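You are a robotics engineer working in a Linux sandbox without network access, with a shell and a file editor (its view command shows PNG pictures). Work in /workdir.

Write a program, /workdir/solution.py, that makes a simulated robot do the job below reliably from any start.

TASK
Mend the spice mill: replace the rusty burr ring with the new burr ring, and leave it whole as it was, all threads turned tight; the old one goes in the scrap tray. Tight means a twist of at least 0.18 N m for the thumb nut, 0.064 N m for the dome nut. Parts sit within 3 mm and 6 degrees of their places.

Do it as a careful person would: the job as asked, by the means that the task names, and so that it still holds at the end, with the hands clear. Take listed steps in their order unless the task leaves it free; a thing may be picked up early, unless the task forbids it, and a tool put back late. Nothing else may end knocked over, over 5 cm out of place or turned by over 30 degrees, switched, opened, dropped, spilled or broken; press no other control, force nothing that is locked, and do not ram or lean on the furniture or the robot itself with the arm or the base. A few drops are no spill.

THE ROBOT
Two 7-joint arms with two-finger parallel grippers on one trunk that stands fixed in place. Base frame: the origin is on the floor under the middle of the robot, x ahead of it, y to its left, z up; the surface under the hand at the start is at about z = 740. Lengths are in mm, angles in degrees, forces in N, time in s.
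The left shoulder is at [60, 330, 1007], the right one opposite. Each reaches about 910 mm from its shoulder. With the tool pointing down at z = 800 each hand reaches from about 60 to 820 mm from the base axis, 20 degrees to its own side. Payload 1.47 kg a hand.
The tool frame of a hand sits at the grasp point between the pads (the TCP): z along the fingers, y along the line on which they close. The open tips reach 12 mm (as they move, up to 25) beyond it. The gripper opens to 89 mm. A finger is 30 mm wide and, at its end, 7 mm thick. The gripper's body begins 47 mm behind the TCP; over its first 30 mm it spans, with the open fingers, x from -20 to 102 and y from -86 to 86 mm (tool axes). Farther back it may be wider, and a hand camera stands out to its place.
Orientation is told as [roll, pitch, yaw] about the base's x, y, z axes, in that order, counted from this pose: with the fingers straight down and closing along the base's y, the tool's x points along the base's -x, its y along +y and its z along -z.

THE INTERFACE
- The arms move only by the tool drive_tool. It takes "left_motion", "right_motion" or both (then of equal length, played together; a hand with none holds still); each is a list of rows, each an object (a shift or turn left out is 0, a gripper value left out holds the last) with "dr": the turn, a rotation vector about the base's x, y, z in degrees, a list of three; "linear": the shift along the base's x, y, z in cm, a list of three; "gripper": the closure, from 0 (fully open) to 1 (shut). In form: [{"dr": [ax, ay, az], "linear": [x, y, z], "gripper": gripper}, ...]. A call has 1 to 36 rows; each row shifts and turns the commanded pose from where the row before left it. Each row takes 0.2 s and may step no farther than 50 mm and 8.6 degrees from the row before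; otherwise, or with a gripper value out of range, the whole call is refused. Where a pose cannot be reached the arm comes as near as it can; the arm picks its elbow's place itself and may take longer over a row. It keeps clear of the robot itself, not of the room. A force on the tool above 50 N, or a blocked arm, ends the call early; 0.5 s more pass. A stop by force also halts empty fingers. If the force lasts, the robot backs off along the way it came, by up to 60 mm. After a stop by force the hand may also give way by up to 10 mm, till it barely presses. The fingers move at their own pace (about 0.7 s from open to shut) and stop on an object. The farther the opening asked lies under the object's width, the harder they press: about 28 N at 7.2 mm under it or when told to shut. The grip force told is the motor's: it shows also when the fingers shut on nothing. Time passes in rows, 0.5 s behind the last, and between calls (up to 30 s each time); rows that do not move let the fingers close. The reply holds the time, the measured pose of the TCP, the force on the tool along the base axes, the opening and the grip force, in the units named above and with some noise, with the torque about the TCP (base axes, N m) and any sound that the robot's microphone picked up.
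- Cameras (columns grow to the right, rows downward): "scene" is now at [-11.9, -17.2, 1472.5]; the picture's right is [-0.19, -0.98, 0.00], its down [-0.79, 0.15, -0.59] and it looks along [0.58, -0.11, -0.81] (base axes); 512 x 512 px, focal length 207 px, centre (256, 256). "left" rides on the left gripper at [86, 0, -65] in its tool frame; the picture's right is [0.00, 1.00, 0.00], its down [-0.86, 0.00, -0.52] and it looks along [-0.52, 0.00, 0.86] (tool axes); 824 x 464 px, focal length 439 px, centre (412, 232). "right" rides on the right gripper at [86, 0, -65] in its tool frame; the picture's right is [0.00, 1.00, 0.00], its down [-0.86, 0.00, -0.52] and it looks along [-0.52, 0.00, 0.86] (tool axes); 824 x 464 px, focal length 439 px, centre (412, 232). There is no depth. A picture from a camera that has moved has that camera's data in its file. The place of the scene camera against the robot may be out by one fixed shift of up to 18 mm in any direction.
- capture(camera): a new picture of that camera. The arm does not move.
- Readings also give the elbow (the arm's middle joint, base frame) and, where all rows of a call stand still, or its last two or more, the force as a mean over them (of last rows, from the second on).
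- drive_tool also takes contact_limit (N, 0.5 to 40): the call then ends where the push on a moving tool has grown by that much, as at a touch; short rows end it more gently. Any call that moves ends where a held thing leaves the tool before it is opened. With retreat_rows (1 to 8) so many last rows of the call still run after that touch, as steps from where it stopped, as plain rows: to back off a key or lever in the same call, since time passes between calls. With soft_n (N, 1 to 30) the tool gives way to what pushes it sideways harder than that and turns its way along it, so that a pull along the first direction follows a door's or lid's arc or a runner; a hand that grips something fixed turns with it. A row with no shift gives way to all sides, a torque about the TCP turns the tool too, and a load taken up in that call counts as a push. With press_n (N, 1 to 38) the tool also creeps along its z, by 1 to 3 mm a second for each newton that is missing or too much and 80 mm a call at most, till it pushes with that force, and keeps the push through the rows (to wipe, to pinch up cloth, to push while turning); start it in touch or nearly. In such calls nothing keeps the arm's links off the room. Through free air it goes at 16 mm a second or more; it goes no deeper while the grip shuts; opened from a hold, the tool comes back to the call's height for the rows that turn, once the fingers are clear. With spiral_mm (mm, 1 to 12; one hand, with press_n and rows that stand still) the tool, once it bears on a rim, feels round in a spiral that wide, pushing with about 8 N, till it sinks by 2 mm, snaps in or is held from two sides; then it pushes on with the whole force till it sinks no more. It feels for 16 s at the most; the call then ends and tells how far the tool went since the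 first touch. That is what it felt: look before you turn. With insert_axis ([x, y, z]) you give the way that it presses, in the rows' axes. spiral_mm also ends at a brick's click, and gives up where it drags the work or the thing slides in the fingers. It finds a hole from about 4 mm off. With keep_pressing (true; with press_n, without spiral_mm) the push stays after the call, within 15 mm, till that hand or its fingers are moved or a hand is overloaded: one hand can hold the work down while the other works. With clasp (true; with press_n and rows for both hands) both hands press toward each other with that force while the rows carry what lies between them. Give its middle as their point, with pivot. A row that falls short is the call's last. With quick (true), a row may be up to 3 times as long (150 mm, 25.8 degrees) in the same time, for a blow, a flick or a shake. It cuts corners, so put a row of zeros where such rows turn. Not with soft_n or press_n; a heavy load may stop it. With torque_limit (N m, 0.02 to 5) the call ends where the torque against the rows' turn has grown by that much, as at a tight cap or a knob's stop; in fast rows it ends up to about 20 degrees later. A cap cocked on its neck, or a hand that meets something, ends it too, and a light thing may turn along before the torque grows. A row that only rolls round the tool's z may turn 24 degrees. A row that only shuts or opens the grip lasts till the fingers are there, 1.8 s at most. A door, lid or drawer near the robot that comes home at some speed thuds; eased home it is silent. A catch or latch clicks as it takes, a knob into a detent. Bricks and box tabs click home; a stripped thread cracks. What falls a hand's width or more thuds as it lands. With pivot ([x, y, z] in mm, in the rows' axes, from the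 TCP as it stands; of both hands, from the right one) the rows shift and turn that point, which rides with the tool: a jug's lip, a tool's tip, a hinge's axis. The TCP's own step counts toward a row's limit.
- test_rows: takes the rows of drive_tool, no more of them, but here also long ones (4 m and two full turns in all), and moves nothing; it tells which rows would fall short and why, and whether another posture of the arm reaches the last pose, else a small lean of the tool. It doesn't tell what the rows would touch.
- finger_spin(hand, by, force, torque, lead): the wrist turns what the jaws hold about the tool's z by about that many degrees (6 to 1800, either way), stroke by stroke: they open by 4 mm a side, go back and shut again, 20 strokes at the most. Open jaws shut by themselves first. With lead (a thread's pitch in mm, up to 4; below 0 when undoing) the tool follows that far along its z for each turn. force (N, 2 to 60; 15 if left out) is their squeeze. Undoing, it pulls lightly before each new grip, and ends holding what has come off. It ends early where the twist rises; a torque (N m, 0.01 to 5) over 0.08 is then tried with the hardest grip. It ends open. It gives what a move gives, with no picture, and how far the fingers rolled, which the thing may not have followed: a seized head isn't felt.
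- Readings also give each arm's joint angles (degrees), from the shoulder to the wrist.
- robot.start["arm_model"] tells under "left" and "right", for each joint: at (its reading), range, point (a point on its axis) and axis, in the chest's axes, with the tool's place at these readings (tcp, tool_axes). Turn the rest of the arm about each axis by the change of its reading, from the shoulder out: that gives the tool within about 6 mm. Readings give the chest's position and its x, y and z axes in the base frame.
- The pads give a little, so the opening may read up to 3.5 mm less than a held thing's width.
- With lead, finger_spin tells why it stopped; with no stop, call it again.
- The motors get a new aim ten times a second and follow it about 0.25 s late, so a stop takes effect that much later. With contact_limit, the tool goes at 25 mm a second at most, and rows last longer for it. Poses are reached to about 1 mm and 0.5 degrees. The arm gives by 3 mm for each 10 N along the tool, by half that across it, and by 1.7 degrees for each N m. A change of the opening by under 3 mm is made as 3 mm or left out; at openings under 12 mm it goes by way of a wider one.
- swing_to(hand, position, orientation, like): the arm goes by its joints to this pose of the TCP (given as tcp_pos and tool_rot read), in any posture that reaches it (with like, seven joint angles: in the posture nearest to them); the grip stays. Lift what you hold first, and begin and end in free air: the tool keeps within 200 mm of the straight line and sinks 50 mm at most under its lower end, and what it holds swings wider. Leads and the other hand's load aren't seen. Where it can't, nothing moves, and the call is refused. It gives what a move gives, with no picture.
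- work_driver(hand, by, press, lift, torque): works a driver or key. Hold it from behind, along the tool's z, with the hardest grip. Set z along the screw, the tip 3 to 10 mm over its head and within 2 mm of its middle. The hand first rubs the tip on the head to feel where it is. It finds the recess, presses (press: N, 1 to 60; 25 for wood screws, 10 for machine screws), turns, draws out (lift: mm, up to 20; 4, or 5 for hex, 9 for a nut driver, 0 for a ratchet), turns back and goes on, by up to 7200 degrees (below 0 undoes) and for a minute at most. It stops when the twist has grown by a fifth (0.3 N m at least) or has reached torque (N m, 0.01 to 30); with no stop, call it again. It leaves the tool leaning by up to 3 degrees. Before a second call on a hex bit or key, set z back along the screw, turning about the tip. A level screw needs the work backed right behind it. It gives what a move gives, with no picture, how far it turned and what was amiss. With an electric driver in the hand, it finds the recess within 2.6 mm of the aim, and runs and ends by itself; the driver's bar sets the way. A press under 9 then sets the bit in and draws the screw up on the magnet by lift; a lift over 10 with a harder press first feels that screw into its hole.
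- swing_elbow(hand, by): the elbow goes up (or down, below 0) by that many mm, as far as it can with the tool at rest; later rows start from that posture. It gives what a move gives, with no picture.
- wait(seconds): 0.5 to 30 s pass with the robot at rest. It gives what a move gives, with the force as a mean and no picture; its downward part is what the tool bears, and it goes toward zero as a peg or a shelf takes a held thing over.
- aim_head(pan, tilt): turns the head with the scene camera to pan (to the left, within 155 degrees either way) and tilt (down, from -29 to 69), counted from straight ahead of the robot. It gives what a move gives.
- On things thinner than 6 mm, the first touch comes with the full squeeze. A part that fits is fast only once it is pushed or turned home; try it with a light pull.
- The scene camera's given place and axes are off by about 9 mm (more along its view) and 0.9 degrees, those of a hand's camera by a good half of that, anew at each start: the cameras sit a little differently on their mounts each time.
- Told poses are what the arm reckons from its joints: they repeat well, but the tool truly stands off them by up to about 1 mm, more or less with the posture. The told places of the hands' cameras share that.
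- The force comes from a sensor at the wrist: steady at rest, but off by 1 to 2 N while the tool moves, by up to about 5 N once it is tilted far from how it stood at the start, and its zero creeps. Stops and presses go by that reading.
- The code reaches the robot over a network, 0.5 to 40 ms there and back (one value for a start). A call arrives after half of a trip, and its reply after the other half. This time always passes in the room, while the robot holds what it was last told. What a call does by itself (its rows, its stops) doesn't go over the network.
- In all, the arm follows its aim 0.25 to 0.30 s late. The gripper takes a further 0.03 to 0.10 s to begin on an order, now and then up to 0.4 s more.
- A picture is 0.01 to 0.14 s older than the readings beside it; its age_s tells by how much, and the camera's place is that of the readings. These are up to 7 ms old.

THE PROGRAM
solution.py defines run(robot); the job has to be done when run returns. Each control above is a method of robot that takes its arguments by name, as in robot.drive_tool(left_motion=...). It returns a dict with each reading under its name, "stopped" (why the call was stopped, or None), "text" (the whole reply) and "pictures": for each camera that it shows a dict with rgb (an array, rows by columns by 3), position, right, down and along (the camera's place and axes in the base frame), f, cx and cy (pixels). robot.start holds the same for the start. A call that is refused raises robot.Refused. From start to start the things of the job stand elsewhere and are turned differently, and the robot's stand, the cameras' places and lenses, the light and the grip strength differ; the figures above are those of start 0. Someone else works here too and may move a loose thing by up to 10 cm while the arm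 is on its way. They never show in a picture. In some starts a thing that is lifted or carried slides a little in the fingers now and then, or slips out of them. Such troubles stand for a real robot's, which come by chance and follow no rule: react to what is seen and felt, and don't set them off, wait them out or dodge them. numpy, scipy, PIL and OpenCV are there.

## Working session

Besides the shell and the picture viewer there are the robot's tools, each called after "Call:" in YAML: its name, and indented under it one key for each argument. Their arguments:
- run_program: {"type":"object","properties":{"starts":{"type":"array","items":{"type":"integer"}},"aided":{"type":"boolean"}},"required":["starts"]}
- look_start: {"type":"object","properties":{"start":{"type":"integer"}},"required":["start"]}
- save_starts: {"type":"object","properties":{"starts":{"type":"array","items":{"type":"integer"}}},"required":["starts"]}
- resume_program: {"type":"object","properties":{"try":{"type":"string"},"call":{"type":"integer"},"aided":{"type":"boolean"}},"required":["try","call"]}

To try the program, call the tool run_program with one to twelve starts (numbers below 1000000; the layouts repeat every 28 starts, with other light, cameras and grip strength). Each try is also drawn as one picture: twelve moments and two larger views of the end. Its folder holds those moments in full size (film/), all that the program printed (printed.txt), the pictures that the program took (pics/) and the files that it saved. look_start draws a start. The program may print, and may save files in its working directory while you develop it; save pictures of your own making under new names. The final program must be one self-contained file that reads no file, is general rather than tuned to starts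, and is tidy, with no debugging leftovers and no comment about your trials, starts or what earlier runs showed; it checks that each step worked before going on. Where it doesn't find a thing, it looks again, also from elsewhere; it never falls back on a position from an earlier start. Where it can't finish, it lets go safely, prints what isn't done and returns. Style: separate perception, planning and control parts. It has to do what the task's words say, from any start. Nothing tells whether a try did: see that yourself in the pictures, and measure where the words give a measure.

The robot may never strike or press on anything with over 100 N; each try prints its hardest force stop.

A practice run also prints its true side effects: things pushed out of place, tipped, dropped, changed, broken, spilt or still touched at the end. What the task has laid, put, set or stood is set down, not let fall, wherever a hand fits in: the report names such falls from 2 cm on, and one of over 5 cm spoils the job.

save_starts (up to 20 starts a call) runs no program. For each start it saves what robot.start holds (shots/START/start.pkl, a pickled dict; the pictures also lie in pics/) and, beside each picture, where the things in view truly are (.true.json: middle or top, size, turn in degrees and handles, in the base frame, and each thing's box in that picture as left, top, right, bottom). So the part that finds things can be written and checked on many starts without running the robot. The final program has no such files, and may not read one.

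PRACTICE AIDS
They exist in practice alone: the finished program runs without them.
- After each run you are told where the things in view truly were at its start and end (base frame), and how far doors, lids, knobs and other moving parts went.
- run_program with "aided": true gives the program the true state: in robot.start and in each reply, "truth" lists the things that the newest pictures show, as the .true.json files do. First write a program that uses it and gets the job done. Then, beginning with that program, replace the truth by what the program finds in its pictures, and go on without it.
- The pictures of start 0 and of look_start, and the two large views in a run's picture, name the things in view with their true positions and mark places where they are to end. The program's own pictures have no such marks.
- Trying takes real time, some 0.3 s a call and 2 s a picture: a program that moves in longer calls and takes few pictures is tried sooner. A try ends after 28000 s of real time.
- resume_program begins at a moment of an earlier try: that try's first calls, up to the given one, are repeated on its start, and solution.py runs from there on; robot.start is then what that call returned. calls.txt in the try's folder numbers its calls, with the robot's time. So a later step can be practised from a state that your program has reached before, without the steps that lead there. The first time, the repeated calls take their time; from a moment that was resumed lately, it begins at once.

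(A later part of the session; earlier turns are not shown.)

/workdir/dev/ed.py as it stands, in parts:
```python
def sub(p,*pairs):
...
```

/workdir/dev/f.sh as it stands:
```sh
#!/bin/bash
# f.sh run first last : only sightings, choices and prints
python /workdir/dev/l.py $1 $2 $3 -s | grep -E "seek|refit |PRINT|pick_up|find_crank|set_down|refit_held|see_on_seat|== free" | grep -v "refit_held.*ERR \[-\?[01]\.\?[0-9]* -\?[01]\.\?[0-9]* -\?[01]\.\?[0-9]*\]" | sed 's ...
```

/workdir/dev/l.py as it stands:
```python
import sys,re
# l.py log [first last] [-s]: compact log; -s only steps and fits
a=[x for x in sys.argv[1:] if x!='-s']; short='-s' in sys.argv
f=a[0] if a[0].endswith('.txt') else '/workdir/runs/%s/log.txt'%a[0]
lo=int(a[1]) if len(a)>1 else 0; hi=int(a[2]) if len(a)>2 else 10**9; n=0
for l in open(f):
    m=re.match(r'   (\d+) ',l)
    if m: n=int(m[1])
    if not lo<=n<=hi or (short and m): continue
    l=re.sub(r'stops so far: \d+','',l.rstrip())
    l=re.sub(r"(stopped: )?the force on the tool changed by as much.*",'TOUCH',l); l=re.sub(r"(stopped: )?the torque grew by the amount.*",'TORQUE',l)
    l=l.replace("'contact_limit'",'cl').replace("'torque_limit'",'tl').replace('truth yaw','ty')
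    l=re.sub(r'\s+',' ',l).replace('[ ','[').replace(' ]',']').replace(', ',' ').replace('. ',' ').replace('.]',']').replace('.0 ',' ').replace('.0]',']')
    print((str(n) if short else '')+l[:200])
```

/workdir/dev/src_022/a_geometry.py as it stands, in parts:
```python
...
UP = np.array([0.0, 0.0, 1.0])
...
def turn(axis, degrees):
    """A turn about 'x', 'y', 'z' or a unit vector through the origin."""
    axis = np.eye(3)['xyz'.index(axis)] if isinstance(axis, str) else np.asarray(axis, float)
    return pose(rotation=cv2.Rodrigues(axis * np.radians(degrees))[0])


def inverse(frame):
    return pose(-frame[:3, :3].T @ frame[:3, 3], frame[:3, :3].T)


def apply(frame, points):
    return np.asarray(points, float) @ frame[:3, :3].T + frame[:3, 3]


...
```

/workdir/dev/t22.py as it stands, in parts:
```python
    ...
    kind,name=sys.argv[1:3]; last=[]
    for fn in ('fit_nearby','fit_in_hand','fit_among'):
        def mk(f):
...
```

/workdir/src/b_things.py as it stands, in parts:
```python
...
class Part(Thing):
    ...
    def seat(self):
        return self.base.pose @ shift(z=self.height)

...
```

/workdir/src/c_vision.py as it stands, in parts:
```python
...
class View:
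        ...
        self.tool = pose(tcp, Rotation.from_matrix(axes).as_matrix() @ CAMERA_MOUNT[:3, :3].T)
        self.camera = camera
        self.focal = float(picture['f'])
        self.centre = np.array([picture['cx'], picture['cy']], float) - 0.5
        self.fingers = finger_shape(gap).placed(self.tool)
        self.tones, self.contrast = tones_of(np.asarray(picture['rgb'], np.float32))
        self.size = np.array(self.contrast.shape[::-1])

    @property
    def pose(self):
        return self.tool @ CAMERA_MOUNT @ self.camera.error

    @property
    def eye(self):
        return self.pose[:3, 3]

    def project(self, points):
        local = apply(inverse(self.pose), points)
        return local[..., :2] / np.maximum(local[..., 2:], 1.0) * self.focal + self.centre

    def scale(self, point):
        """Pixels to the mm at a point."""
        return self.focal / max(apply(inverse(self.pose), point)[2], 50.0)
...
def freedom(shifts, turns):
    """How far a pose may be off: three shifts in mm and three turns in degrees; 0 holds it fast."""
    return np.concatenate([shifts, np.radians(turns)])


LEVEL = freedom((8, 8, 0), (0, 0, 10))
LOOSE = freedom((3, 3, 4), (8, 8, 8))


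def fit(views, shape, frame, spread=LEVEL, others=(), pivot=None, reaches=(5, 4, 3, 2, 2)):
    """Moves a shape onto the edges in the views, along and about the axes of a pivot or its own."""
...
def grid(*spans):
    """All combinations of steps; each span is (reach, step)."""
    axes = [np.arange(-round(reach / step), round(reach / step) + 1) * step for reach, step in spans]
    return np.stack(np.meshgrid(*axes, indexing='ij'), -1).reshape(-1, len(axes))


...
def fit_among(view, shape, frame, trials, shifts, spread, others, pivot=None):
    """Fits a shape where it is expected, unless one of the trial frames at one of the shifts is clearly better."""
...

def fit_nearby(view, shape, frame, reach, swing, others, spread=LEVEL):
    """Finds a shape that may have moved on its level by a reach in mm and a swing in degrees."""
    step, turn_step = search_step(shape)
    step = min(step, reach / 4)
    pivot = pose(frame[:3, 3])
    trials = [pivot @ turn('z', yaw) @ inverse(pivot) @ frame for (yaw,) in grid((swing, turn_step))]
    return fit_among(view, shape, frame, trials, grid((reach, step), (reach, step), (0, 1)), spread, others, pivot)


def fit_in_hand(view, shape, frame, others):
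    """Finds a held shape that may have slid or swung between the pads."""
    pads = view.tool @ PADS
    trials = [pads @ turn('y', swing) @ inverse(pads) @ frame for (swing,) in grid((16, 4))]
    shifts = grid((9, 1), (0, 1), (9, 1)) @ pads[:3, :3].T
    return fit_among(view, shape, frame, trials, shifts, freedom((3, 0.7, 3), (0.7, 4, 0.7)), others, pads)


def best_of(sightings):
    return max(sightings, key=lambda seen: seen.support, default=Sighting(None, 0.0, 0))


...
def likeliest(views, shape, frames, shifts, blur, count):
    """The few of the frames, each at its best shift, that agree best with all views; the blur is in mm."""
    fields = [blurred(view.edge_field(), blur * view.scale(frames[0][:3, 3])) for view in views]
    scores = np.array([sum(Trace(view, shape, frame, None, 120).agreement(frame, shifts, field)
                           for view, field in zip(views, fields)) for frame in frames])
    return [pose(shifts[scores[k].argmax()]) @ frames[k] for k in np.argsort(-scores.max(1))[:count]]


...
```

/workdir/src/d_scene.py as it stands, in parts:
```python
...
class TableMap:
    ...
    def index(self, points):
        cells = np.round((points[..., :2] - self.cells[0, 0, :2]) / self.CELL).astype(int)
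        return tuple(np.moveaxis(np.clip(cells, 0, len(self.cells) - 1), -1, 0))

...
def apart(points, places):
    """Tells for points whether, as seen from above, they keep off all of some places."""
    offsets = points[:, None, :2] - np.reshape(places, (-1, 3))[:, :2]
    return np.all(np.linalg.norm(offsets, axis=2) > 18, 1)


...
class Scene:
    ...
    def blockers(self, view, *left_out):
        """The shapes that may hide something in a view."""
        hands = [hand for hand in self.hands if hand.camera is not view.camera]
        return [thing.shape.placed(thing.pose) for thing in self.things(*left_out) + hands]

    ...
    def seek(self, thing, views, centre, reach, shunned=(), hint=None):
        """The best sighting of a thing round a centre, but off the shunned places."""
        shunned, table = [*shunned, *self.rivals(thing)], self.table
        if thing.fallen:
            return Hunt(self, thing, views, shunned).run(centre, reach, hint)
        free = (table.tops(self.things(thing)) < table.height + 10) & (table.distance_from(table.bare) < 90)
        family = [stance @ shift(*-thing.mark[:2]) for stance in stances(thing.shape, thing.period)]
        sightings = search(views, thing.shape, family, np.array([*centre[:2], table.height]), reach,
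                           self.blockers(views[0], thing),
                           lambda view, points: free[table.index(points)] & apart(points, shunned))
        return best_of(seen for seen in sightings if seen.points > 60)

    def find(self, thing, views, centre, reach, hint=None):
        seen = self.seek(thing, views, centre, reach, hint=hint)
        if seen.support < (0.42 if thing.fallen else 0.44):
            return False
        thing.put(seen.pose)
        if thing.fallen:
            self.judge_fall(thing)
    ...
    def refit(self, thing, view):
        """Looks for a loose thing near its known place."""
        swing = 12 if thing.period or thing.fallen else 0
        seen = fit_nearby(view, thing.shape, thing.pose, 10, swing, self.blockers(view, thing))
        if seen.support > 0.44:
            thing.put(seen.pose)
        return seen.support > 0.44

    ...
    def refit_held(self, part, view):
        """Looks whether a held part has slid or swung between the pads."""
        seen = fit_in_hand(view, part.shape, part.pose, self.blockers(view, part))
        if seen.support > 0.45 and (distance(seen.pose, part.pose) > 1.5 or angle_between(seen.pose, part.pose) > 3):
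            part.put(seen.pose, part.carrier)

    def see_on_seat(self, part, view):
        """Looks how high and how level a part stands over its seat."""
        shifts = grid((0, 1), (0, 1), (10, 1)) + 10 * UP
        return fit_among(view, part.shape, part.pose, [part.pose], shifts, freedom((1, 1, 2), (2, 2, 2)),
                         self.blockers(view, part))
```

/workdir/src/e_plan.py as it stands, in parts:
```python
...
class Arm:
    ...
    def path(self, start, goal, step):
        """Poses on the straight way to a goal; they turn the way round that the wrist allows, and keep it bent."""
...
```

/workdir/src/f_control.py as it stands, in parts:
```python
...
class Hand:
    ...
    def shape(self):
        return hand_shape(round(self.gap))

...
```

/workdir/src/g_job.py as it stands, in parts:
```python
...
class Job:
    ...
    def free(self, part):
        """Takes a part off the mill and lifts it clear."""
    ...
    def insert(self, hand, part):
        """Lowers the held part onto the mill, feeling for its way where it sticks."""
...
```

View /workdir/dev/v.png

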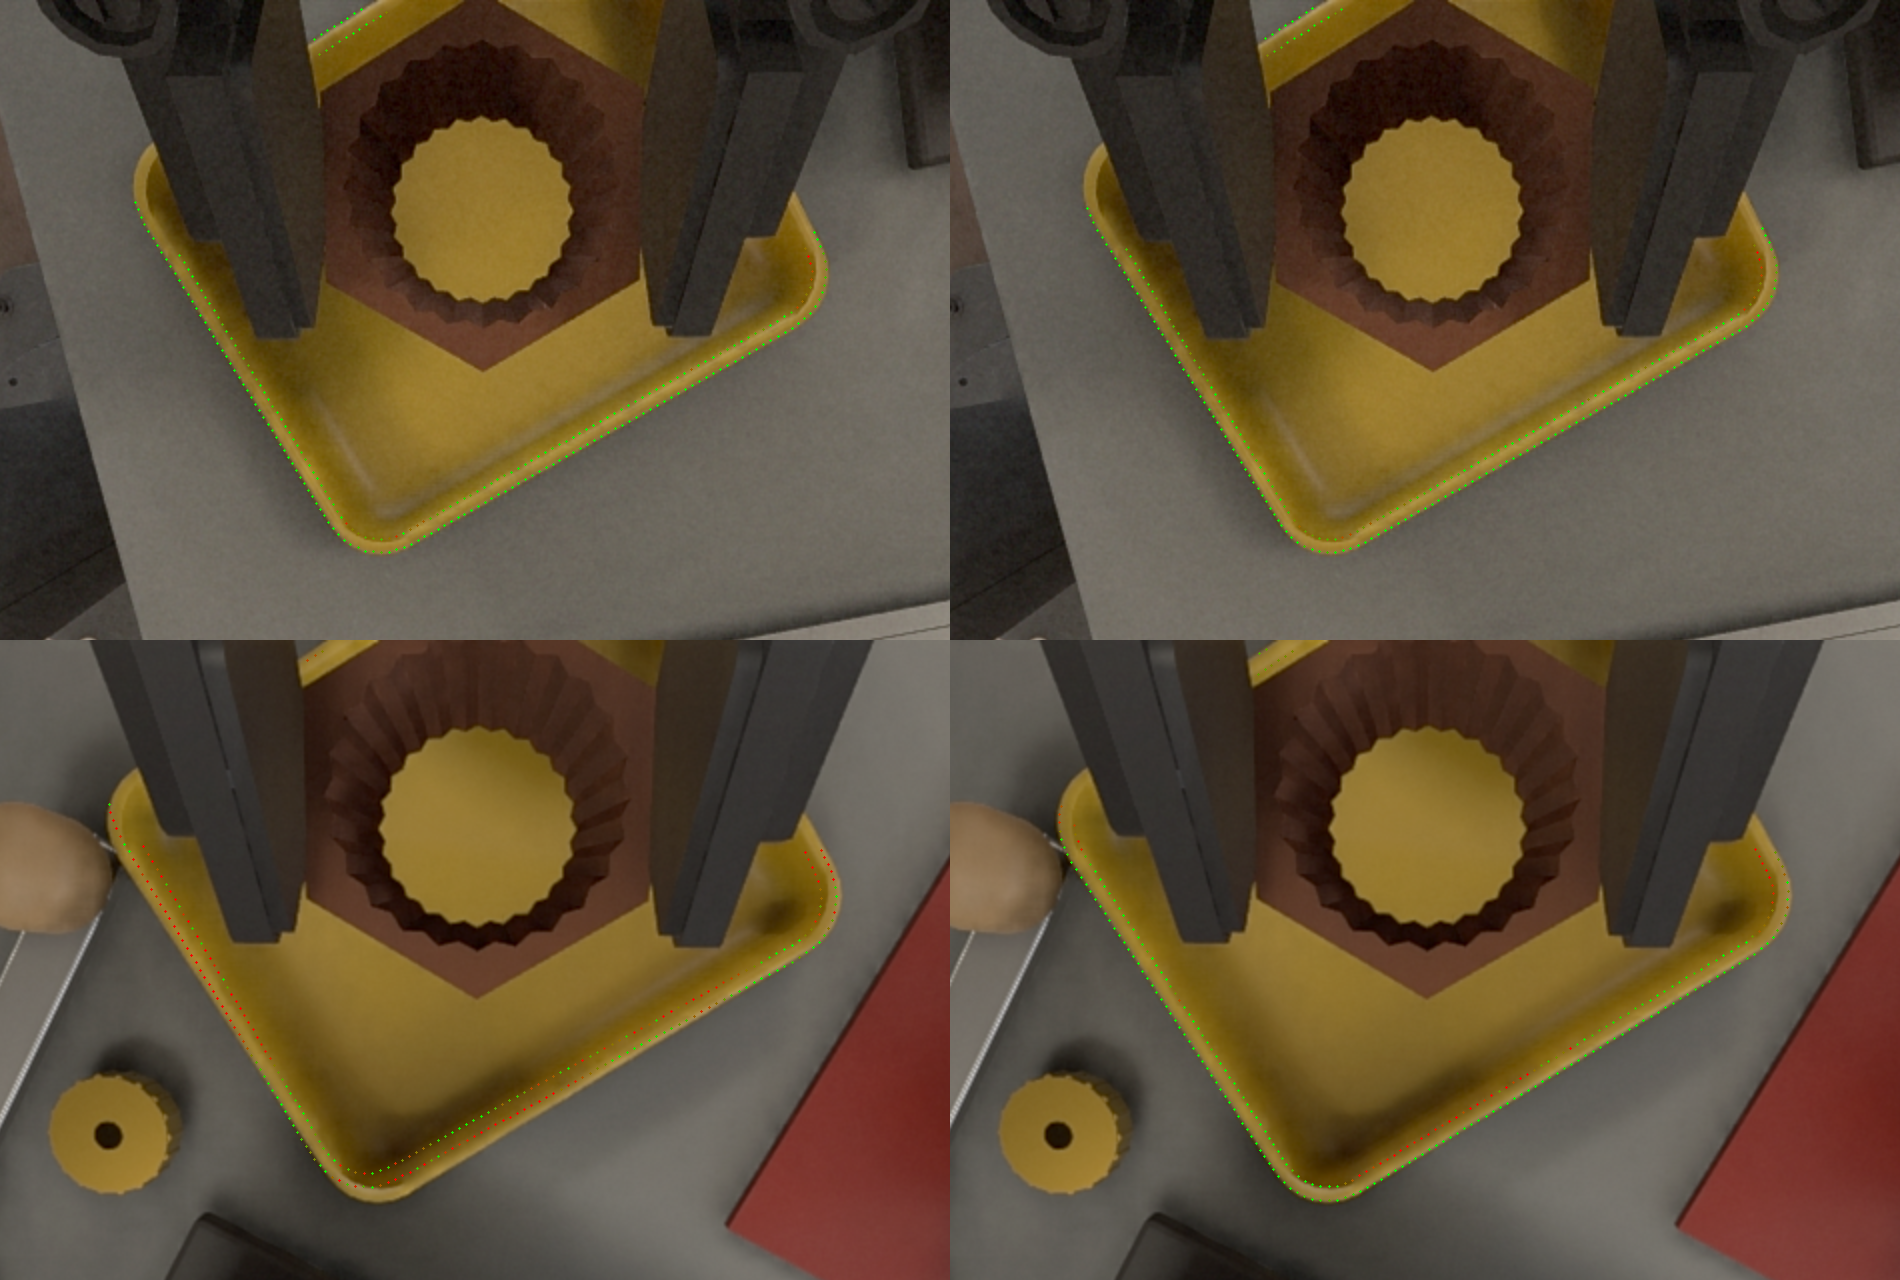

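```bash
cd /workdir; rm -rf dev/src_023; cp -r src dev/src_023; python - <<'E'
import sys; sys.path.insert(0,'dev')
from ed import sub
sub('src/c_vision.py',
('''def fit_nearby(view, shape, frame, reach, swing, others, spread=LEVEL):''','''def polish(views, shape, seen, swing, pivot, spread, others):
    """Frees a sighting from edges that are only near its own: tries it finely shifted, and swung about a pivot's z."""
    frames = [pivot @ turn('z', yaw) @ inverse(pivot) @ seen.pose for (yaw,) in grid((swing, 90 / shape.radius))]
    guesses = likeliest(views, shape, frames, grid((3, 1), (3, 1), (0, 1)), 0.6, 2)
    best = best_of(fit(views, shape, guess, spread, others, pivot, (3, 3, 2, 2)) for guess in guesses)
    return best if best.support > seen.support + 0.03 else seen


def fit_nearby(view, shape, frame, reach, swing, others, spread=LEVEL):'''))
sub('src/d_scene.py',
('''                           lambda view, points: free[table.index(points)] & apart(points, shunned))
        return best_of(seen for seen in sightings if seen.points > 60)
''','''                           lambda view, points: free[table.index(points)] & apart(points, shunned))
        sightings = sorted((seen for seen in sightings if seen.points > 60), key=lambda seen: -seen.support)
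        places = {tuple(seen.pose[:2, 3] // 10): seen for seen in sightings[:12][::-1]}
        return best_of(self.polish(thing, seen, views) for seen in places.values())

    def polish(self, thing, seen, views):
        pivot = pose(apply(seen.pose, thing.shape.middle))
        return polish(views, thing.shape, seen, thing.swing, pivot, LEVEL, self.blockers(views[0], thing))
'''),
('''        seen = fit_nearby(view, thing.shape, thing.pose, 10, swing, self.blockers(view, thing))
''','''        seen = self.polish(thing, fit_nearby(view, thing.shape, thing.pose, 10, swing, self.blockers(view, thing)), [view])
'''),
('''        """Looks whether a held part has slid or swung between the pads."""
        seen = fit_in_hand(view, part.shape, part.pose, self.blockers(view, part))
''','''        """Looks whether a held part has slid or swung between the pads; the hopper's round boss may also turn there."""
        others = self.blockers(view, part)
        seen = fit_in_hand(view, part.shape, part.pose, others)
        if part is self.hopper:
            seen = polish([view], part.shape, seen, part.swing, seen.pose, SNUG, others)
'''),
('''        """Looks how high and how level a part stands over its seat."""
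        shifts = grid((0, 1), (0, 1), (10, 1)) + 10 * UP
        return fit_among(view, part.shape, part.pose, [part.pose], shifts, freedom((1, 1, 2), (2, 2, 2)),
                         self.blockers(view, part))
''','''        """Looks how high over its seat a part stands, and how it is turned."""
        shifts, others = grid((0, 1), (0, 1), (10, 1)) + 10 * UP, self.blockers(view, part)
        seen = fit_among(view, part.shape, part.pose, [part.pose], shifts, SNUG, others)
        return polish([view], part.shape, seen, part.swing, seen.pose, SNUG, others)
'''))
sub('src/c_vision.py',('''LOOSE = freedom((3, 3, 4), (8, 8, 8))
''','''LOOSE = freedom((3, 3, 4), (8, 8, 8))
SNUG = freedom((1, 1, 2), (2, 2, 2))
'''))
sub('src/b_things.py',('''    @property
    def known(self):''','''    @property
    def swing(self):
        """How far to either side it is worth looking for its turn."""
        return min(self.period / 2, 45)

    @property
    def known(self):'''))
E
cd dev; sed -i "s/for fn in ('fit_nearby','fit_in_hand','fit_among')/for fn in ('fit_nearby','fit_in_hand','fit_among','polish')/" t22.py
(for a in "refit tray" "refit hopper" "refit_held hopper" "see_on_seat hopper" "refit crank" "see_on_seat crank"; do echo "== $a"; OMP_NUM_THREADS=1 python t22.py $a; done > /tmp/a0 2>&1 &) ; for a in "refit ring" "see_on_seat ring" "refit nut" "see_on_seat nut" "refit_held nut"; do echo "== $a"; OMP_NUM_THREADS=1 python t22.py $a; done; sleep 30; cat /tmp/a0
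```

```text
== refit ring
023_start288 336 new burr ring sup 0.58/426 err [ 1.3  0.5 -1.1] yaw -0.6 tilt 0.0 0.2s
020_start115 482 new burr ring sup 0.59/426 err [ 0.1 -0.2 -0.3] yaw 0.4 tilt 0.0 0.2s
020_start116 519 new burr ring sup 0.62/434 err [-0.1 -0.5 -0.3] yaw 0.0 tilt 0.0 0.2s
020_start115 504 new burr ring sup 0.63/387 err [ 0.2 -0.4 -0.1] yaw 0.3 tilt 0.0 0.1s
023_start296 340 new burr ring sup 0.66/464 err [ 0.3 -0.5  0.2] yaw 0.5 tilt 0.0 0.2s
28 cases, median support 0.70
== see_on_seat ring
020_start115 520 new burr ring sup 0.63/359 err [ 0.3 -0.7  1.2] yaw 0.5 tilt 0.4 0.1s
023_start296 378 new burr ring sup 0.67/420 err [ 0.2 -0.4  0.9] yaw -0.1 tilt 0.6 0.1s
020_start116 566 new burr ring sup 0.68/394 err [-0.1  0.6  1. ] yaw -0.5 tilt 1.3 0.1s
020_start114 505 new burr ring sup 0.68/374 err [-0.1 -0.3  1.1] yaw -0.2 tilt 0.5 0.1s
023_start287 370 new burr ring sup 0.69/361 err [ 1.1 -0.8  1.1] yaw 0.0 tilt 1.1 0.1s
18 cases, median support 0.70
== refit nut
023_start282 606 dome nut sup 0.13/94 err [-37.   73.7  -0.2] yaw 0.0 tilt 0.0 0.1s
020_start127 5219 thumb nut sup 0.51/154 err [ 3.6  2.3 -3.3] yaw 0.0 tilt 0.0 0.1s
023_start296 582 thumb nut sup 0.55/268 err [0.4 0.2 0.2] yaw 0.0 tilt 0.0 0.1s
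023_start296 543 thumb nut sup 0.56/245 no truth 0.1s
023_start288 386 thumb nut sup 0.63/170 err [ 0.6  0.3 -1.1] yaw 0.0 tilt 0.0 0.1s
020_start115 1494 thumb nut sup 0.64/162 err [ 2.1  1.8 -4.3] yaw 0.0 tilt 0.0 0.1s
020_start128 553 thumb nut sup 0.64/169 err [ 0.   4.6 -4.7] yaw 0.0 tilt 0.0 0.1s
020_start114 557 thumb nut sup 0.65/172 err [ 0.6  2.1 -4.4] yaw 0.0 tilt 0.0 0.1s
020_start114 1163 thumb nut sup 0.68/171 err [-0.1  2.  -4.4] yaw 0.0 tilt 0.0 0.1s
020_start117 1348 thumb nut sup 0.69/159 err [-3.6 -0.3 -4.2] yaw 0.0 tilt 0.0 0.1s
020_start128 1329 thumb nut sup 0.69/169 err [ 1.5  4.5 -4.7] yaw 0.0 tilt 0.0 0.1s
020_start116 1178 thumb nut sup 0.71/159 err [ 0.2  1.4 -4.3] yaw 0.0 tilt 0.0 0.1s
020_start116 604 thumb nut sup 0.72/160 err [-3.1  0.5 -4.3] yaw 0.0 tilt 0.0 0.1s
020_start112 566 thumb nut sup 0.73/161 err [-1.1  2.4 -4. ] yaw 0.0 tilt 0.0 0.1s
020_start116 1255 thumb nut sup 0.73/156 err [ 0.1  1.2 -4.3] yaw 0.0 tilt 0.0 0.1s
020_start127 568 thumb nut sup 0.73/156 err [ 1.3  2.7 -3.3] yaw 0.0 tilt 0.0 0.1s
020_start116 1210 thumb nut sup 0.74/157 err [-0.5  1.5 -4.3] yaw 0.0 tilt 0.0 0.1s
020_start116 1194 thumb nut sup 0.74/156 err [ 0.2  1.5 -4.3] yaw 0.0 tilt 0.0 0.1s
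020_start116 1241 thumb nut sup 0.74/156 err [ 0.3  1.7 -4.3] yaw 0.0 tilt 0.0 0.1s
020_start116 1226 thumb nut sup 0.74/157 err [ 0.1  1.9 -4.3] yaw 0.0 tilt 0.0 0.1s
020_start116 1271 thumb nut sup 0.74/156 err [-0.4  1.8 -4.3] yaw 0.0 tilt 0.0 0.1s
020_start117 536 thumb nut sup 0.75/160 err [-3.3 -0.2 -4.2] yaw 0.0 tilt 0.0 0.1s
020_start112 7674 thumb nut sup 0.76/163 err [ 1.9  2.2 -4. ] yaw 0.0 tilt 0.0 0.1s
020_start115 547 thumb nut sup 0.77/161 err [ 2.  -2.6 -4.3] yaw 0.0 tilt 0.0 0.1s
67 cases, median support 0.73
== see_on_seat nut
023_start286 721 dome nut sup 0.60/91 err [-0.   0.3  0.1] yaw 0.0 tilt 0.7 0.1s
023_start282 742 dome nut sup 0.63/97 err [0.  0.  0.2] yaw 0.0 tilt -0.8 0.1s
023_start288 651 dome nut sup 0.64/96 err [-0.2  0.8 -1.4] yaw 0.0 tilt -0.8 0.1s
020_start117 4278 dome nut sup 0.65/92 err [-1.  -0.5 -0.3] yaw 0.0 tilt -0.7 0.1s
023_start296 793 dome nut sup 0.67/99 err [0.3 0.6 0. ] yaw 0.0 tilt 0.4 0.1s
49 cases, median support 0.76
== refit_held nut
023_start283 598 thumb nut sup 0.51/193 err [-0.5 -0.2 -4.3] yaw 0.0 tilt 4.4 0.1s
023_start296 592 thumb nut sup 0.59/231 err [ 0.6 -0.3 -0.6] yaw 0.0 tilt -0.6 0.1s
023_start306 84 dome nut sup 0.63/93 err [-0.2  0.6 -1.8] yaw 0.0 tilt 0.4 0.1s
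023_start296 554 thumb nut sup 0.67/273 err [ 0.1  0.2 -0.9] yaw 0.0 tilt -0.7 0.1s
023_start288 82 dome nut sup 0.69/109 err [-0.5 -0.2 -1.5] yaw 0.0 tilt 1.7 0.1s
020_start116 1248 thumb nut sup 0.73/172 err [-0.3  1.9 -2.3] yaw 0.0 tilt -0.5 0.1s
020_start116 1218 thumb nut sup 0.73/169 err [-0.4  1.2 -2.4] yaw 0.0 tilt 0.2 0.1s
020_start116 1202 thumb nut sup 0.74/168 err [-0.5  0.9 -2.3] yaw 0.0 tilt 0.2 0.1s
020_start127 109 dome nut sup 0.74/83 err [1.5 0.9 2.3] yaw 0.0 tilt 1.0 0.1s
020_start116 1186 thumb nut sup 0.75/168 err [ 0.1  1.3 -2.6] yaw 0.0 tilt 0.3 0.1s
020_start128 435 thumb nut sup 0.90/174 err [ 0.6  2.9 -1.3] yaw 0.0 tilt 0.2 0.1s
023_start294 283 thumb nut sup 0.91/147 err [ 0.2  3.  -1.5] yaw 0.0 tilt 0.2 0.1s
129 cases, median support 0.84
== refit tray
020_start114 468 scrap tray sup 0.65/266 err [ 0.3 -0.4 -0.9] yaw -0.0 tilt 0.0 0.2s
023_start282 322 scrap tray sup 0.72/259 err [ 0.6  0.4 -0.6] yaw 0.2 tilt 0.0 0.2s
020_start127 473 scrap tray sup 0.72/273 err [ 0.5 -0.3  0.2] yaw -0.2 tilt 0.0 0.2s
023_start306 321 scrap tray sup 0.73/267 err [ 0.5 -0.  -1. ] yaw 0.3 tilt 0.0 0.2s
023_start287 320 scrap tray sup 0.75/269 err [ 0.3 -0.4  0.5] yaw 0.2 tilt 0.0 0.2s
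19 cases, median support 0.79
== refit hopper
020_start115 526 hopper sup 0.67/384 err [ 0.6 -0.2 -0.3] yaw 0.7 tilt 0.0 0.2s
023_start288 365 hopper sup 0.69/382 err [ 0.7  0.7 -1.1] yaw 0.6 tilt 0.0 0.2s
023_start287 376 hopper sup 0.70/377 err [ 0.9 -0.2  1. ] yaw 0.0 tilt 0.0 0.2s
020_start114 512 hopper sup 0.72/330 err [-0.  -0.3 -0.4] yaw -0.2 tilt 0.0 0.2s
023_start284 427 hopper sup 0.72/379 err [-0.  -0.1  0.6] yaw -0.1 tilt 0.0 0.2s
20 cases, median support 0.73
== refit_held hopper
020_start115 534 hopper sup 0.61/330 err [ 0.7 -0.4 -0.3] yaw 0.6 tilt 0.4 0.3s
023_start288 374 hopper sup 0.62/306 err [ 0.8  0.4 -0.8] yaw 0.6 tilt 0.2 0.3s
023_start305 366 hopper sup 0.64/321 err [-0.1 -0.2  0.1] yaw 0.6 tilt 0.3 0.2s
020_start114 445 hopper sup 0.64/321 err [ 0.  -0.  -0.3] yaw -0.2 tilt 0.2 0.3s
020_start115 444 hopper sup 0.64/329 err [ 0.3  0.1 -0.1] yaw 0.8 tilt 0.5 0.3s
44 cases, median support 0.67
== see_on_seat hopper
020_start115 542 hopper sup 0.68/374 err [-0.3 -0.7 -0.2] yaw 0.8 tilt 0.3 0.2s
023_start305 420 hopper sup 0.71/335 err [ 0.8 -0.4 -0.1] yaw 0.4 tilt 0.0 0.2s
023_start287 393 hopper sup 0.71/368 err [ 0.2 -0.2  0.1] yaw 0.0 tilt 0.2 0.2s
020_start114 553 hopper sup 0.71/318 err [ 0.4 -0.7  0.1] yaw -0.0 tilt 0.0 0.2s
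020_start116 595 hopper sup 0.73/373 err [-0.2 -0.6 -0.5] yaw -0.4 tilt 0.3 0.2s
18 cases, median support 0.75
== refit crank
023_start286 646 crank sup 0.67/427 err [-0.5 -0.9 -0. ] yaw 0.3 tilt 0.0 0.2s
020_start114 4163 crank sup 0.68/436 err [ 0.3  0.3 -0.5] yaw 0.0 tilt 0.0 0.2s
020_start117 3923 crank sup 0.68/418 err [-0.1  0.1 -0.4] yaw -0.2 tilt 0.0 0.2s
020_start115 8017 crank sup 0.70/421 err [ 0.6 -0.1 -0.4] yaw 0.3 tilt 0.0 0.2s
023_start287 606 crank sup 0.70/435 err [-0.9 -0.2  0.9] yaw -0.2 tilt 0.0 0.2s
16 cases, median support 0.76
== see_on_seat crank
020_start114 4186 crank sup 0.60/377 err [ 1.5 -0.8  3.3] yaw -0.5 tilt -1.9 0.2s
020_start115 8038 crank sup 0.64/352 err [0.9 0.1 0.6] yaw 0.6 tilt 1.0 0.2s
023_start282 693 crank sup 0.70/368 err [1.3 0.  0.4] yaw -0.5 tilt 0.1 0.2s
020_start117 3946 crank sup 0.70/357 err [ 0.1  0.2 -0.2] yaw -0.4 tilt 0.1 0.2s
023_start282 601 crank sup 0.73/359 err [ 1.4 -0.6  1. ] yaw -0.5 tilt 1.0 0.2s
17 cases, median support 0.76
```

```bash
cd /workdir; grep -B9 -A3 "see_on_seat thumb nut.*sup 0.\(26\|39\)" runs/02*/log.txt | cut -c1-190; grep -B3 -A2 "see_on_seat hopper.*sup 0.54" runs/02*/log.txt | cut -c1-190; grep "see_on_seat crank.*sup 0.55" runs/02*/log.txt | cut -c1-190
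```

```text
runs/020_start114/log.txt-   1155 drive l n1  t1521 p[507.6, 121.2, 851.3] r[-0.4, -0.5, 10.5] F[3.5, -5.2, -1.7] Tz0.32 g26.1 j3=28 
runs/020_start114/log.txt-   1156 drive l n1  t1522 p[507.5, 121.1, 851.3] r[-0.4, -0.5, 10.5] F[0.6, -0.1, 0.3] Tz-0.02 g34.8 j3=28 
runs/020_start114/log.txt-PRINT The thumb nut is tight at 0.36 N m after 6.2 turns.
runs/020_start114/log.txt-   1157 drive l n4  t1524 p[506.8, 123.7, 896.6] r[-0.2, 0.0, 10.0] F[-0.7, -2.2, 0.3] Tz0.00 g34.5 j3=30 
runs/020_start114/log.txt-== check_seat left thumb nut
runs/020_start114/log.txt-== check_mill left
runs/020_start114/log.txt-   1158 capture left
runs/020_start114/log.txt-  * fit_among -> seen([554.6 170.8 821.6] yaw -0.7 tilt 0.0 sup 0.42/210)  0.1s
runs/020_start114/log.txt-  * fit_among -> seen([502.3 119.6 825.6] yaw -0.7 tilt 0.4 sup 0.26/176)  0.0s
runs/020_start114/log.txt:  * see_on_seat thumb nut -> seen([502.3 119.6 825.6] yaw -0.7 tilt 0.4 sup 0.26/176) ERR [ 3.  -0.6 -0.4] truth yaw 9.0 tilt 0 0.0s
runs/020_start114/log.txt-== put_on thumb nut
runs/020_start114/log.txt-== recover thumb nut
runs/020_start114/log.txt-== fetch thumb nut
--
runs/023_start305/log.txt-   679 drive l n3  t1538 p[606.2, 220.6, 854.7] r[0.2, 0.3, -167.2] F[-0.6, -0.4, 0.9] Tz0.25 g25.5 j3=-2 
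runs/023_start305/log.txt-   680 drive l n1  t1539 p[606.2, 220.5, 854.7] r[0.2, 0.3, -167.7] F[-0.1, -0.7, 0.6] Tz-0.02 g34.8 j3=-2 
runs/023_start305/log.txt-PRINT The thumb nut is tight at 0.22 N m after 6.5 turns.
runs/023_start305/log.txt-   681 drive l n4  t1540 p[605.8, 221.0, 900.4] r[0.2, 0.4, -167.7] F[0.0, -0.6, 0.4] Tz-0.02 g34.8 j3=-2 
runs/023_start305/log.txt-== check_seat left thumb nut
runs/023_start305/log.txt-== check_mill left
runs/023_start305/log.txt-   682 capture left
runs/023_start305/log.txt-  * fit_among -> seen([551.2 171.3 822. ] yaw -1.3 tilt 0.0 sup 0.47/197)  0.0s
runs/023_start305/log.txt-  * fit_among -> seen([604.5 221.7 825.6] yaw -1.2 tilt 0.5 sup 0.39/159)  0.0s
runs/023_start305/log.txt:  * see_on_seat thumb nut -> seen([604.5 221.7 825.6] yaw -1.2 tilt 0.5 sup 0.39/159) ERR [-0.6  1.1 -0. ] truth yaw 141.0 tilt 0 0.0s
runs/023_start305/log.txt-== put_on crank
runs/023_start305/log.txt-== recover crank
runs/023_start305/log.txt-== fetch crank
runs/021_start199/log.txt-   401 capture left
runs/021_start199/log.txt-  * fit_among -> seen([603.4  21.3 821.8] yaw -0.4 tilt 0.0 sup 0.54/254)  0.1s
runs/021_start199/log.txt-  * fit_among -> seen([603.4  21.5 821.7] yaw -176.3 tilt 0.2 sup 0.54/360)  0.1s
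runs/021_start199/log.txt:  * see_on_seat hopper -> seen([603.4  21.5 821.7] yaw -176.3 tilt 0.2 sup 0.54/360) ERR [-0.6 -0.7 -0.2] truth yaw 0.0 tilt 0 0.1s
runs/021_start199/log.txt-== put_on thumb nut
runs/021_start199/log.txt-== recover thumb nut
runs/020_start138/log.txt:  * see_on_seat crank -> seen([655.1  71.1 893.9] yaw 1.6 tilt 2.0 sup 0.55/382) ERR [ 0.8 -1.2  0. ] truth yaw -179.0 tilt 0 0.1s
runs/022_start226/log.txt:  * see_on_seat crank -> seen([555.2 171.1 894.3] yaw 0.1 tilt 0.5 sup 0.55/382) ERR [0.2 1.3 1.7] truth yaw -179.0 tilt 2 0.1s
```

```bash
cd /workdir; W=150 dev/f.sh 023_start306 700 835; grep "capture" runs/023_start306/log.txt | awk '$1>700 && $1<800 {printf $1" "}'; cd dev; python rec.py 023_start306 truth rusty,tray,hopper 716 720
```

```text
703 * SF([535.1 86.7 739.5] yaw -211.7 tilt 0 sup 0.37/819) ty 150 tilt 0 3.0s
712PRINT  take off the rusty burr ring: the rusty burr ring slipped out of the fingers.
720 * SF([361.7 25.6 761.5] yaw -72.7 tilt 90 sup 0.49/97) ty 65 tilt 134 7.3s
730 * SF([400.9 1.1 761.5] yaw -199.7 tilt 90 sup 0.23/907) 3.3s
730 * SF([489.2 -29.6 762.9] yaw -26.9 tilt 93.7 sup 0.60/189) 7.6s
739 * SF([505.8 -6 761.5] yaw -27.3 tilt 90 sup 0.34/937) ty 65 tilt 134 3.5s
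747 * SF([503 -3.1 764.1] yaw -27.2 tilt 94.1 sup 0.40/423) ty 65 tilt 134 13.5s
758 * SF([500.9 -0.1 763.2] yaw -27.7 tilt 91.6 sup 0.37/847) ty 65 tilt 134 3.5s
758 * SF([496.5 59.8 761.5] yaw -114.8 tilt 90 sup 0.29/634) ty 65 tilt 134 13.9s
765 * SF([444.9 26.3 761.5] yaw -210.4 tilt 90 sup 0.32/481) ty 65 tilt 134 15.4s
776 * SF([446 23.6 765.1] yaw -206.3 tilt 84.1 sup 0.31/830) ty 65 tilt 134 3.7s
776 * SF([492 28.6 764.6] yaw 54.4 tilt 79.5 sup 0.36/459) ty 65 tilt 134 15.1s
786 * SF([503.2 56.6 763] yaw -117 tilt 90.8 sup 0.31/925) ty 65 tilt 134 3.8s
794 * SF([393.5 39 764.8] yaw -24.2 tilt 99.9 sup 0.40/297) ty 65 tilt 134 16.0s
804 * SF([396.4 33.6 761.5] yaw -27 tilt 90 sup 0.25/900) ty 65 tilt 134 3.4s
804 * SF([432.3 -1.2 763.5] yaw -207.7 tilt 73.4 sup 0.41/289) ty 65 tilt 134 15.1s
814 * SF([435.6 0 765.8] yaw -206.2 tilt 78.4 sup 0.32/923) ty 65 tilt 134 3.6s
822 * SF([447.1 212 761.5] yaw -269.7 tilt 90 sup 0.36/356) ty 65 tilt 134 14.3s
832 * SF([452.6 256.6 761.5] yaw -90 tilt 90 sup 0.21/846) ty 65 tilt 134 3.4s
832 * SF([548.1 -30.8 761.5] yaw -201 tilt 90 sup 0.31/609) ty 65 tilt 134 15.7s
832PRINT  take off the rusty burr ring: the rusty burr ring was not found.
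703 707 711 717 720 725 728 730 733 736 739 744 747 751 754 758 762 765 769 772 776 780 783 786 791 794 798 716 [('hopper', [455.0, 166.0, 776.0], -180.0, 0), ('rusty bur', [455.0, 75.0, 765.0], 65.0, 134), ('scrap tra', [466.0, -8.0, 753.0], 153.0, 0)]
720 [('hopper', [455.0, 166.0, 776.0], -180.0, 0), ('rusty bur', [455.0, 75.0, 765.0], 65.0, 134), ('scrap tra', [466.0, -8.0, 753.0], 153.0, 0)]
```

```bash
cd /workdir/dev; python rec.py 023_start306 pic 717 720 744 747; cat cases.py t18.py t19.py
```

```text
# builds dev/cache/cases.pkl: every recorded search for a fallen part, with true states
from rp import *
import re,os
KEY={'crank':'crank handle','dome nut':'dome nut','hopper':'hopper','rusty burr ring':'rusty burr ring','new burr ring':'new burr ring','thumb nut':'thumb nut','scrap tray':'scrap tray'}
def parse(run):
    n=0; out=[]; cur=None; nut_steps=[]; step=None; downs={}; idx=-1; last=None; group=None; fall=None
    for l in open('/workdir/runs/%s/log.txt'%run):
        m=re.match(r'   (\d+) (\w+)',l)
        if m:
            n=int(m[1])
            if m[2]=='capture' and group is not None and l.split()[2]=='left': group.append(n)
            p=re.search(r' p\[(.*?)\]',l)
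            if p and cur is None: fall=[float(x) for x in p[1].split(',')]
        if l.startswith('== search_for'):
            name=re.match(r'== search_for \w+ (.*) \.',l)[1]; cur=dict(run=run,name=name,groups=[],downs=dict(downs),start=n,step=step,fall=lastload); out.append(cur)
        elif l.startswith('== look_round') and cur is not None:
            group=[]; cur['groups'].append(('close' if l.strip().endswith('110') else 'far',group))
        elif l.startswith('=='):
            if not l.startswith('== look_round'): cur=None; group=None
            if l.startswith(('== take_off','== put_on')): step=l[3:].strip()
            if l.startswith('== set_down'):
                p=re.search(r'\[(.*?)\]',l); downs.setdefault(step,[]); downs[step]=downs[step]+[(n,[float(x) for x in p[1].split()])]
        if l.startswith('PRINT'): lastload=fall
        if l.startswith('== survey'): lastload=None
    return out
if __name__=='__main__':
    for run in sorted(os.listdir('/workdir/runs')):
        if run[:3] in sys.argv[1:]:
            for c in parse(run): print(run,c['name'],c['step'],c['start'],[(k[0],g) for k,g in c['groups']],c['fall'])
# t18.py PART/N [runs...] : all recorded searches for fallen parts, against the truth
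from cases import *
def state(sc,V,c,last):
    T={}; nuts=[]
    for v in V:
        if v.n>last: break
        new={}
        for t in v.truth:
            if 'centre' in t: new.setdefault(t['name'],[]).append(t)
        T.update(new)
        if v.n>c['start']: nuts+=new.get('thumb nut',[])
    def put(p,t):
        f=upright([0,0,0],t['yaw']-180); f[:3,3]=np.array(t['centre'])-apply(f,p.shape.middle)
        p.fallen=False; p.put(f,p.base if distance(f,p.seat)<4 else None)
    P={'dome nut':sc.dome_nut,'crank':sc.crank,'hopper':sc.hopper,'rusty burr ring':sc.old_ring,'new burr ring':sc.new_ring}
    for k,p in P.items():
        if KEY[k] in T: put(p,T[KEY[k]][0])
    if c['name']!='thumb nut':
        ts=[];
        for v in V:
            if v.n<=last:
                x=[t for t in v.truth if t['name']=='thumb nut' and 'centre' in t]
                if len(x)==2: ts=x
        for p,t in zip(sc.thumb_nuts,ts): put(p,t)
        return P[c['name']],T[KEY[c['name']]][0]
    nuts=list({tuple(np.round(np.array(t['centre'])/3)):t for t in nuts}.values())
    seated=[(p,t) for p in sc.thumb_nuts for t in nuts if np.linalg.norm(t['centre']-apply(p.seat,p.shape.middle))<4]
    downs=np.array([d for n,d in c['downs'].get('take_off thumb nut',[])]).reshape(-1,3)
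    if seated: a,ta=seated[0]
    else:
        a=sc.thumb_nuts[0]; parked=[t for t in nuts if t['tilt']<3 and len(downs) and np.linalg.norm(downs[:,:2]-t['centre'][:2],axis=1).min()<6]
        parked.sort(key=lambda t:-np.linalg.norm(np.array(t['centre'][:2])-c['fall'][:2]))
        ta=parked[0] if parked and len(nuts)>1 else None
    b=[p for p in sc.thumb_nuts if p is not a][0]
    if ta: put(a,ta)
    else: a.put(a.seat,a.base); a.lost=True
    rest=[t for t in nuts if not ta or np.linalg.norm(np.array(t['centre'])-ta['centre'])>6]
    return b,rest[-1] if rest else None
def show(s,part,t):
    if s.pose is None: return 'none'
    e=np.linalg.norm(apply(s.pose,part.shape.middle)-t['centre']); dt=tilt_of(s.pose)-t['tilt']
    return '%s %.2f/%d e%.0f dt%.0f'%('ok ' if e<4 and abs(dt)<12 else 'BAD',s.support,s.points,e,dt)
if __name__=='__main__':
    k,N=map(int,sys.argv[1].split('/'))
    runs=sys.argv[2:] or [r for r in sorted(os.listdir('/workdir/runs')) if r[:3]>='020' and r not in('020_start131','020_start138','020_start116','022_start243')]
    runs=[r for r in runs if parse(r)][k::N]
    for run in runs:
        job=surveyed(run); sc=job.scene; sc.learn_colours(job.V[1:6]); cs=parse(run); seen=set()
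        if run in('022_start238',): cs=cs[:1]
        if run=='022_start230': cs=cs[:7]
        V=views_of(run,max(n for c in cs for _,g in c['groups'] for n in g),job.hands[0]); N_={v.n:v for v in V}
        for c in cs:
            gs=[(kind,[N_[n] for n in g]) for kind,g in c['groups'] if g]
            if not gs: continue
            part,t=state(sc,V,c,max(v.n for _,g in gs for v in g))
            if t is None: print(run,c['start'],'no truth'); continue
            key=(c['name'],tuple(np.round(np.array(t['centre'])/4)))
            if key in seen: continue
            seen.add(key); part.lost=part.fallen=True; tc=np.array(t['centre']); t0=time.time()
            s=sc.seek(part,gs[0][1],gs[0][1][0].tool[:3,3],350); out=['%s %d %s tilt %d'%(run[-3:],c['start'],c['name'][:5],t['tilt']),'far '+show(s,part,t)+' %.0fs'%(time.time()-t0)]
            m=0
            for kind,g in gs:
                if kind=='close' and m<3:
                    place=min((v.tool[:3,3] for v in g),key=lambda p:p[2])-110*UP; near=np.linalg.norm((place-tc)[:2])<25+part.shape.radius; m+=1
                    hint=s.pose if s.pose is not None and np.linalg.norm((apply(s.pose,part.mark)-place)[:2])<45 else None
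                    if hint is not None: place=apply(hint,part.mark)
                    r=sc.seek(part,g,place,25,hint=hint); out.append(('close ' if near else 'decoy ')+show(r,part,t))
            print(' | '.join(out),flush=True)
# t19.py RUN start : details of the close stage
from t18 import *
from t17 import overlay
run=sys.argv[1]; job=surveyed(run); sc=job.scene; sc.learn_colours(job.V[1:6]); c=[c for c in parse(run) if c['start']==int(sys.argv[2])][0]
V=views_of(run,max(n for _,g in c['groups'] for n in g),job.hands[0]); N_={v.n:v for v in V}
gs=[(kind,[N_[n] for n in g]) for kind,g in c['groups'] if g]
part,t=state(sc,V,c,max(v.n for _,g in gs for v in g)); part.lost=part.fallen=True; print(t, [v.tool[:3,3] for v in gs[1][1]])
s=sc.seek(part,gs[0][1],gs[0][1][0].tool[:3,3],350); print(show(s,part,t))
g=gs[1][1]; H=Hunt(sc,part,g,sc.rivals(part)); f=fit(g,part.shape,s.pose,LOOSE,H.others); print('hint',show(f,part,t),show(H.best([f]),part,t),H.possible(f.pose))
spot=apply(f.pose,[part.mark]); print([(v.shows(spot,H.screens)[0],H.telling(v,spot)[0],sample(v.tones,v.project(spot))[0].round(2).tolist()) for v in g],part.colour and part.colour.tones.round(2).tolist())
r=sc.seek(part,g,apply(s.pose,part.mark),25,hint=s.pose); print(show(r,part,t))
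overlay(g,part.shape,[f.pose]+([r.pose] if r.pose is not None else []),np.array(t['centre']))
```

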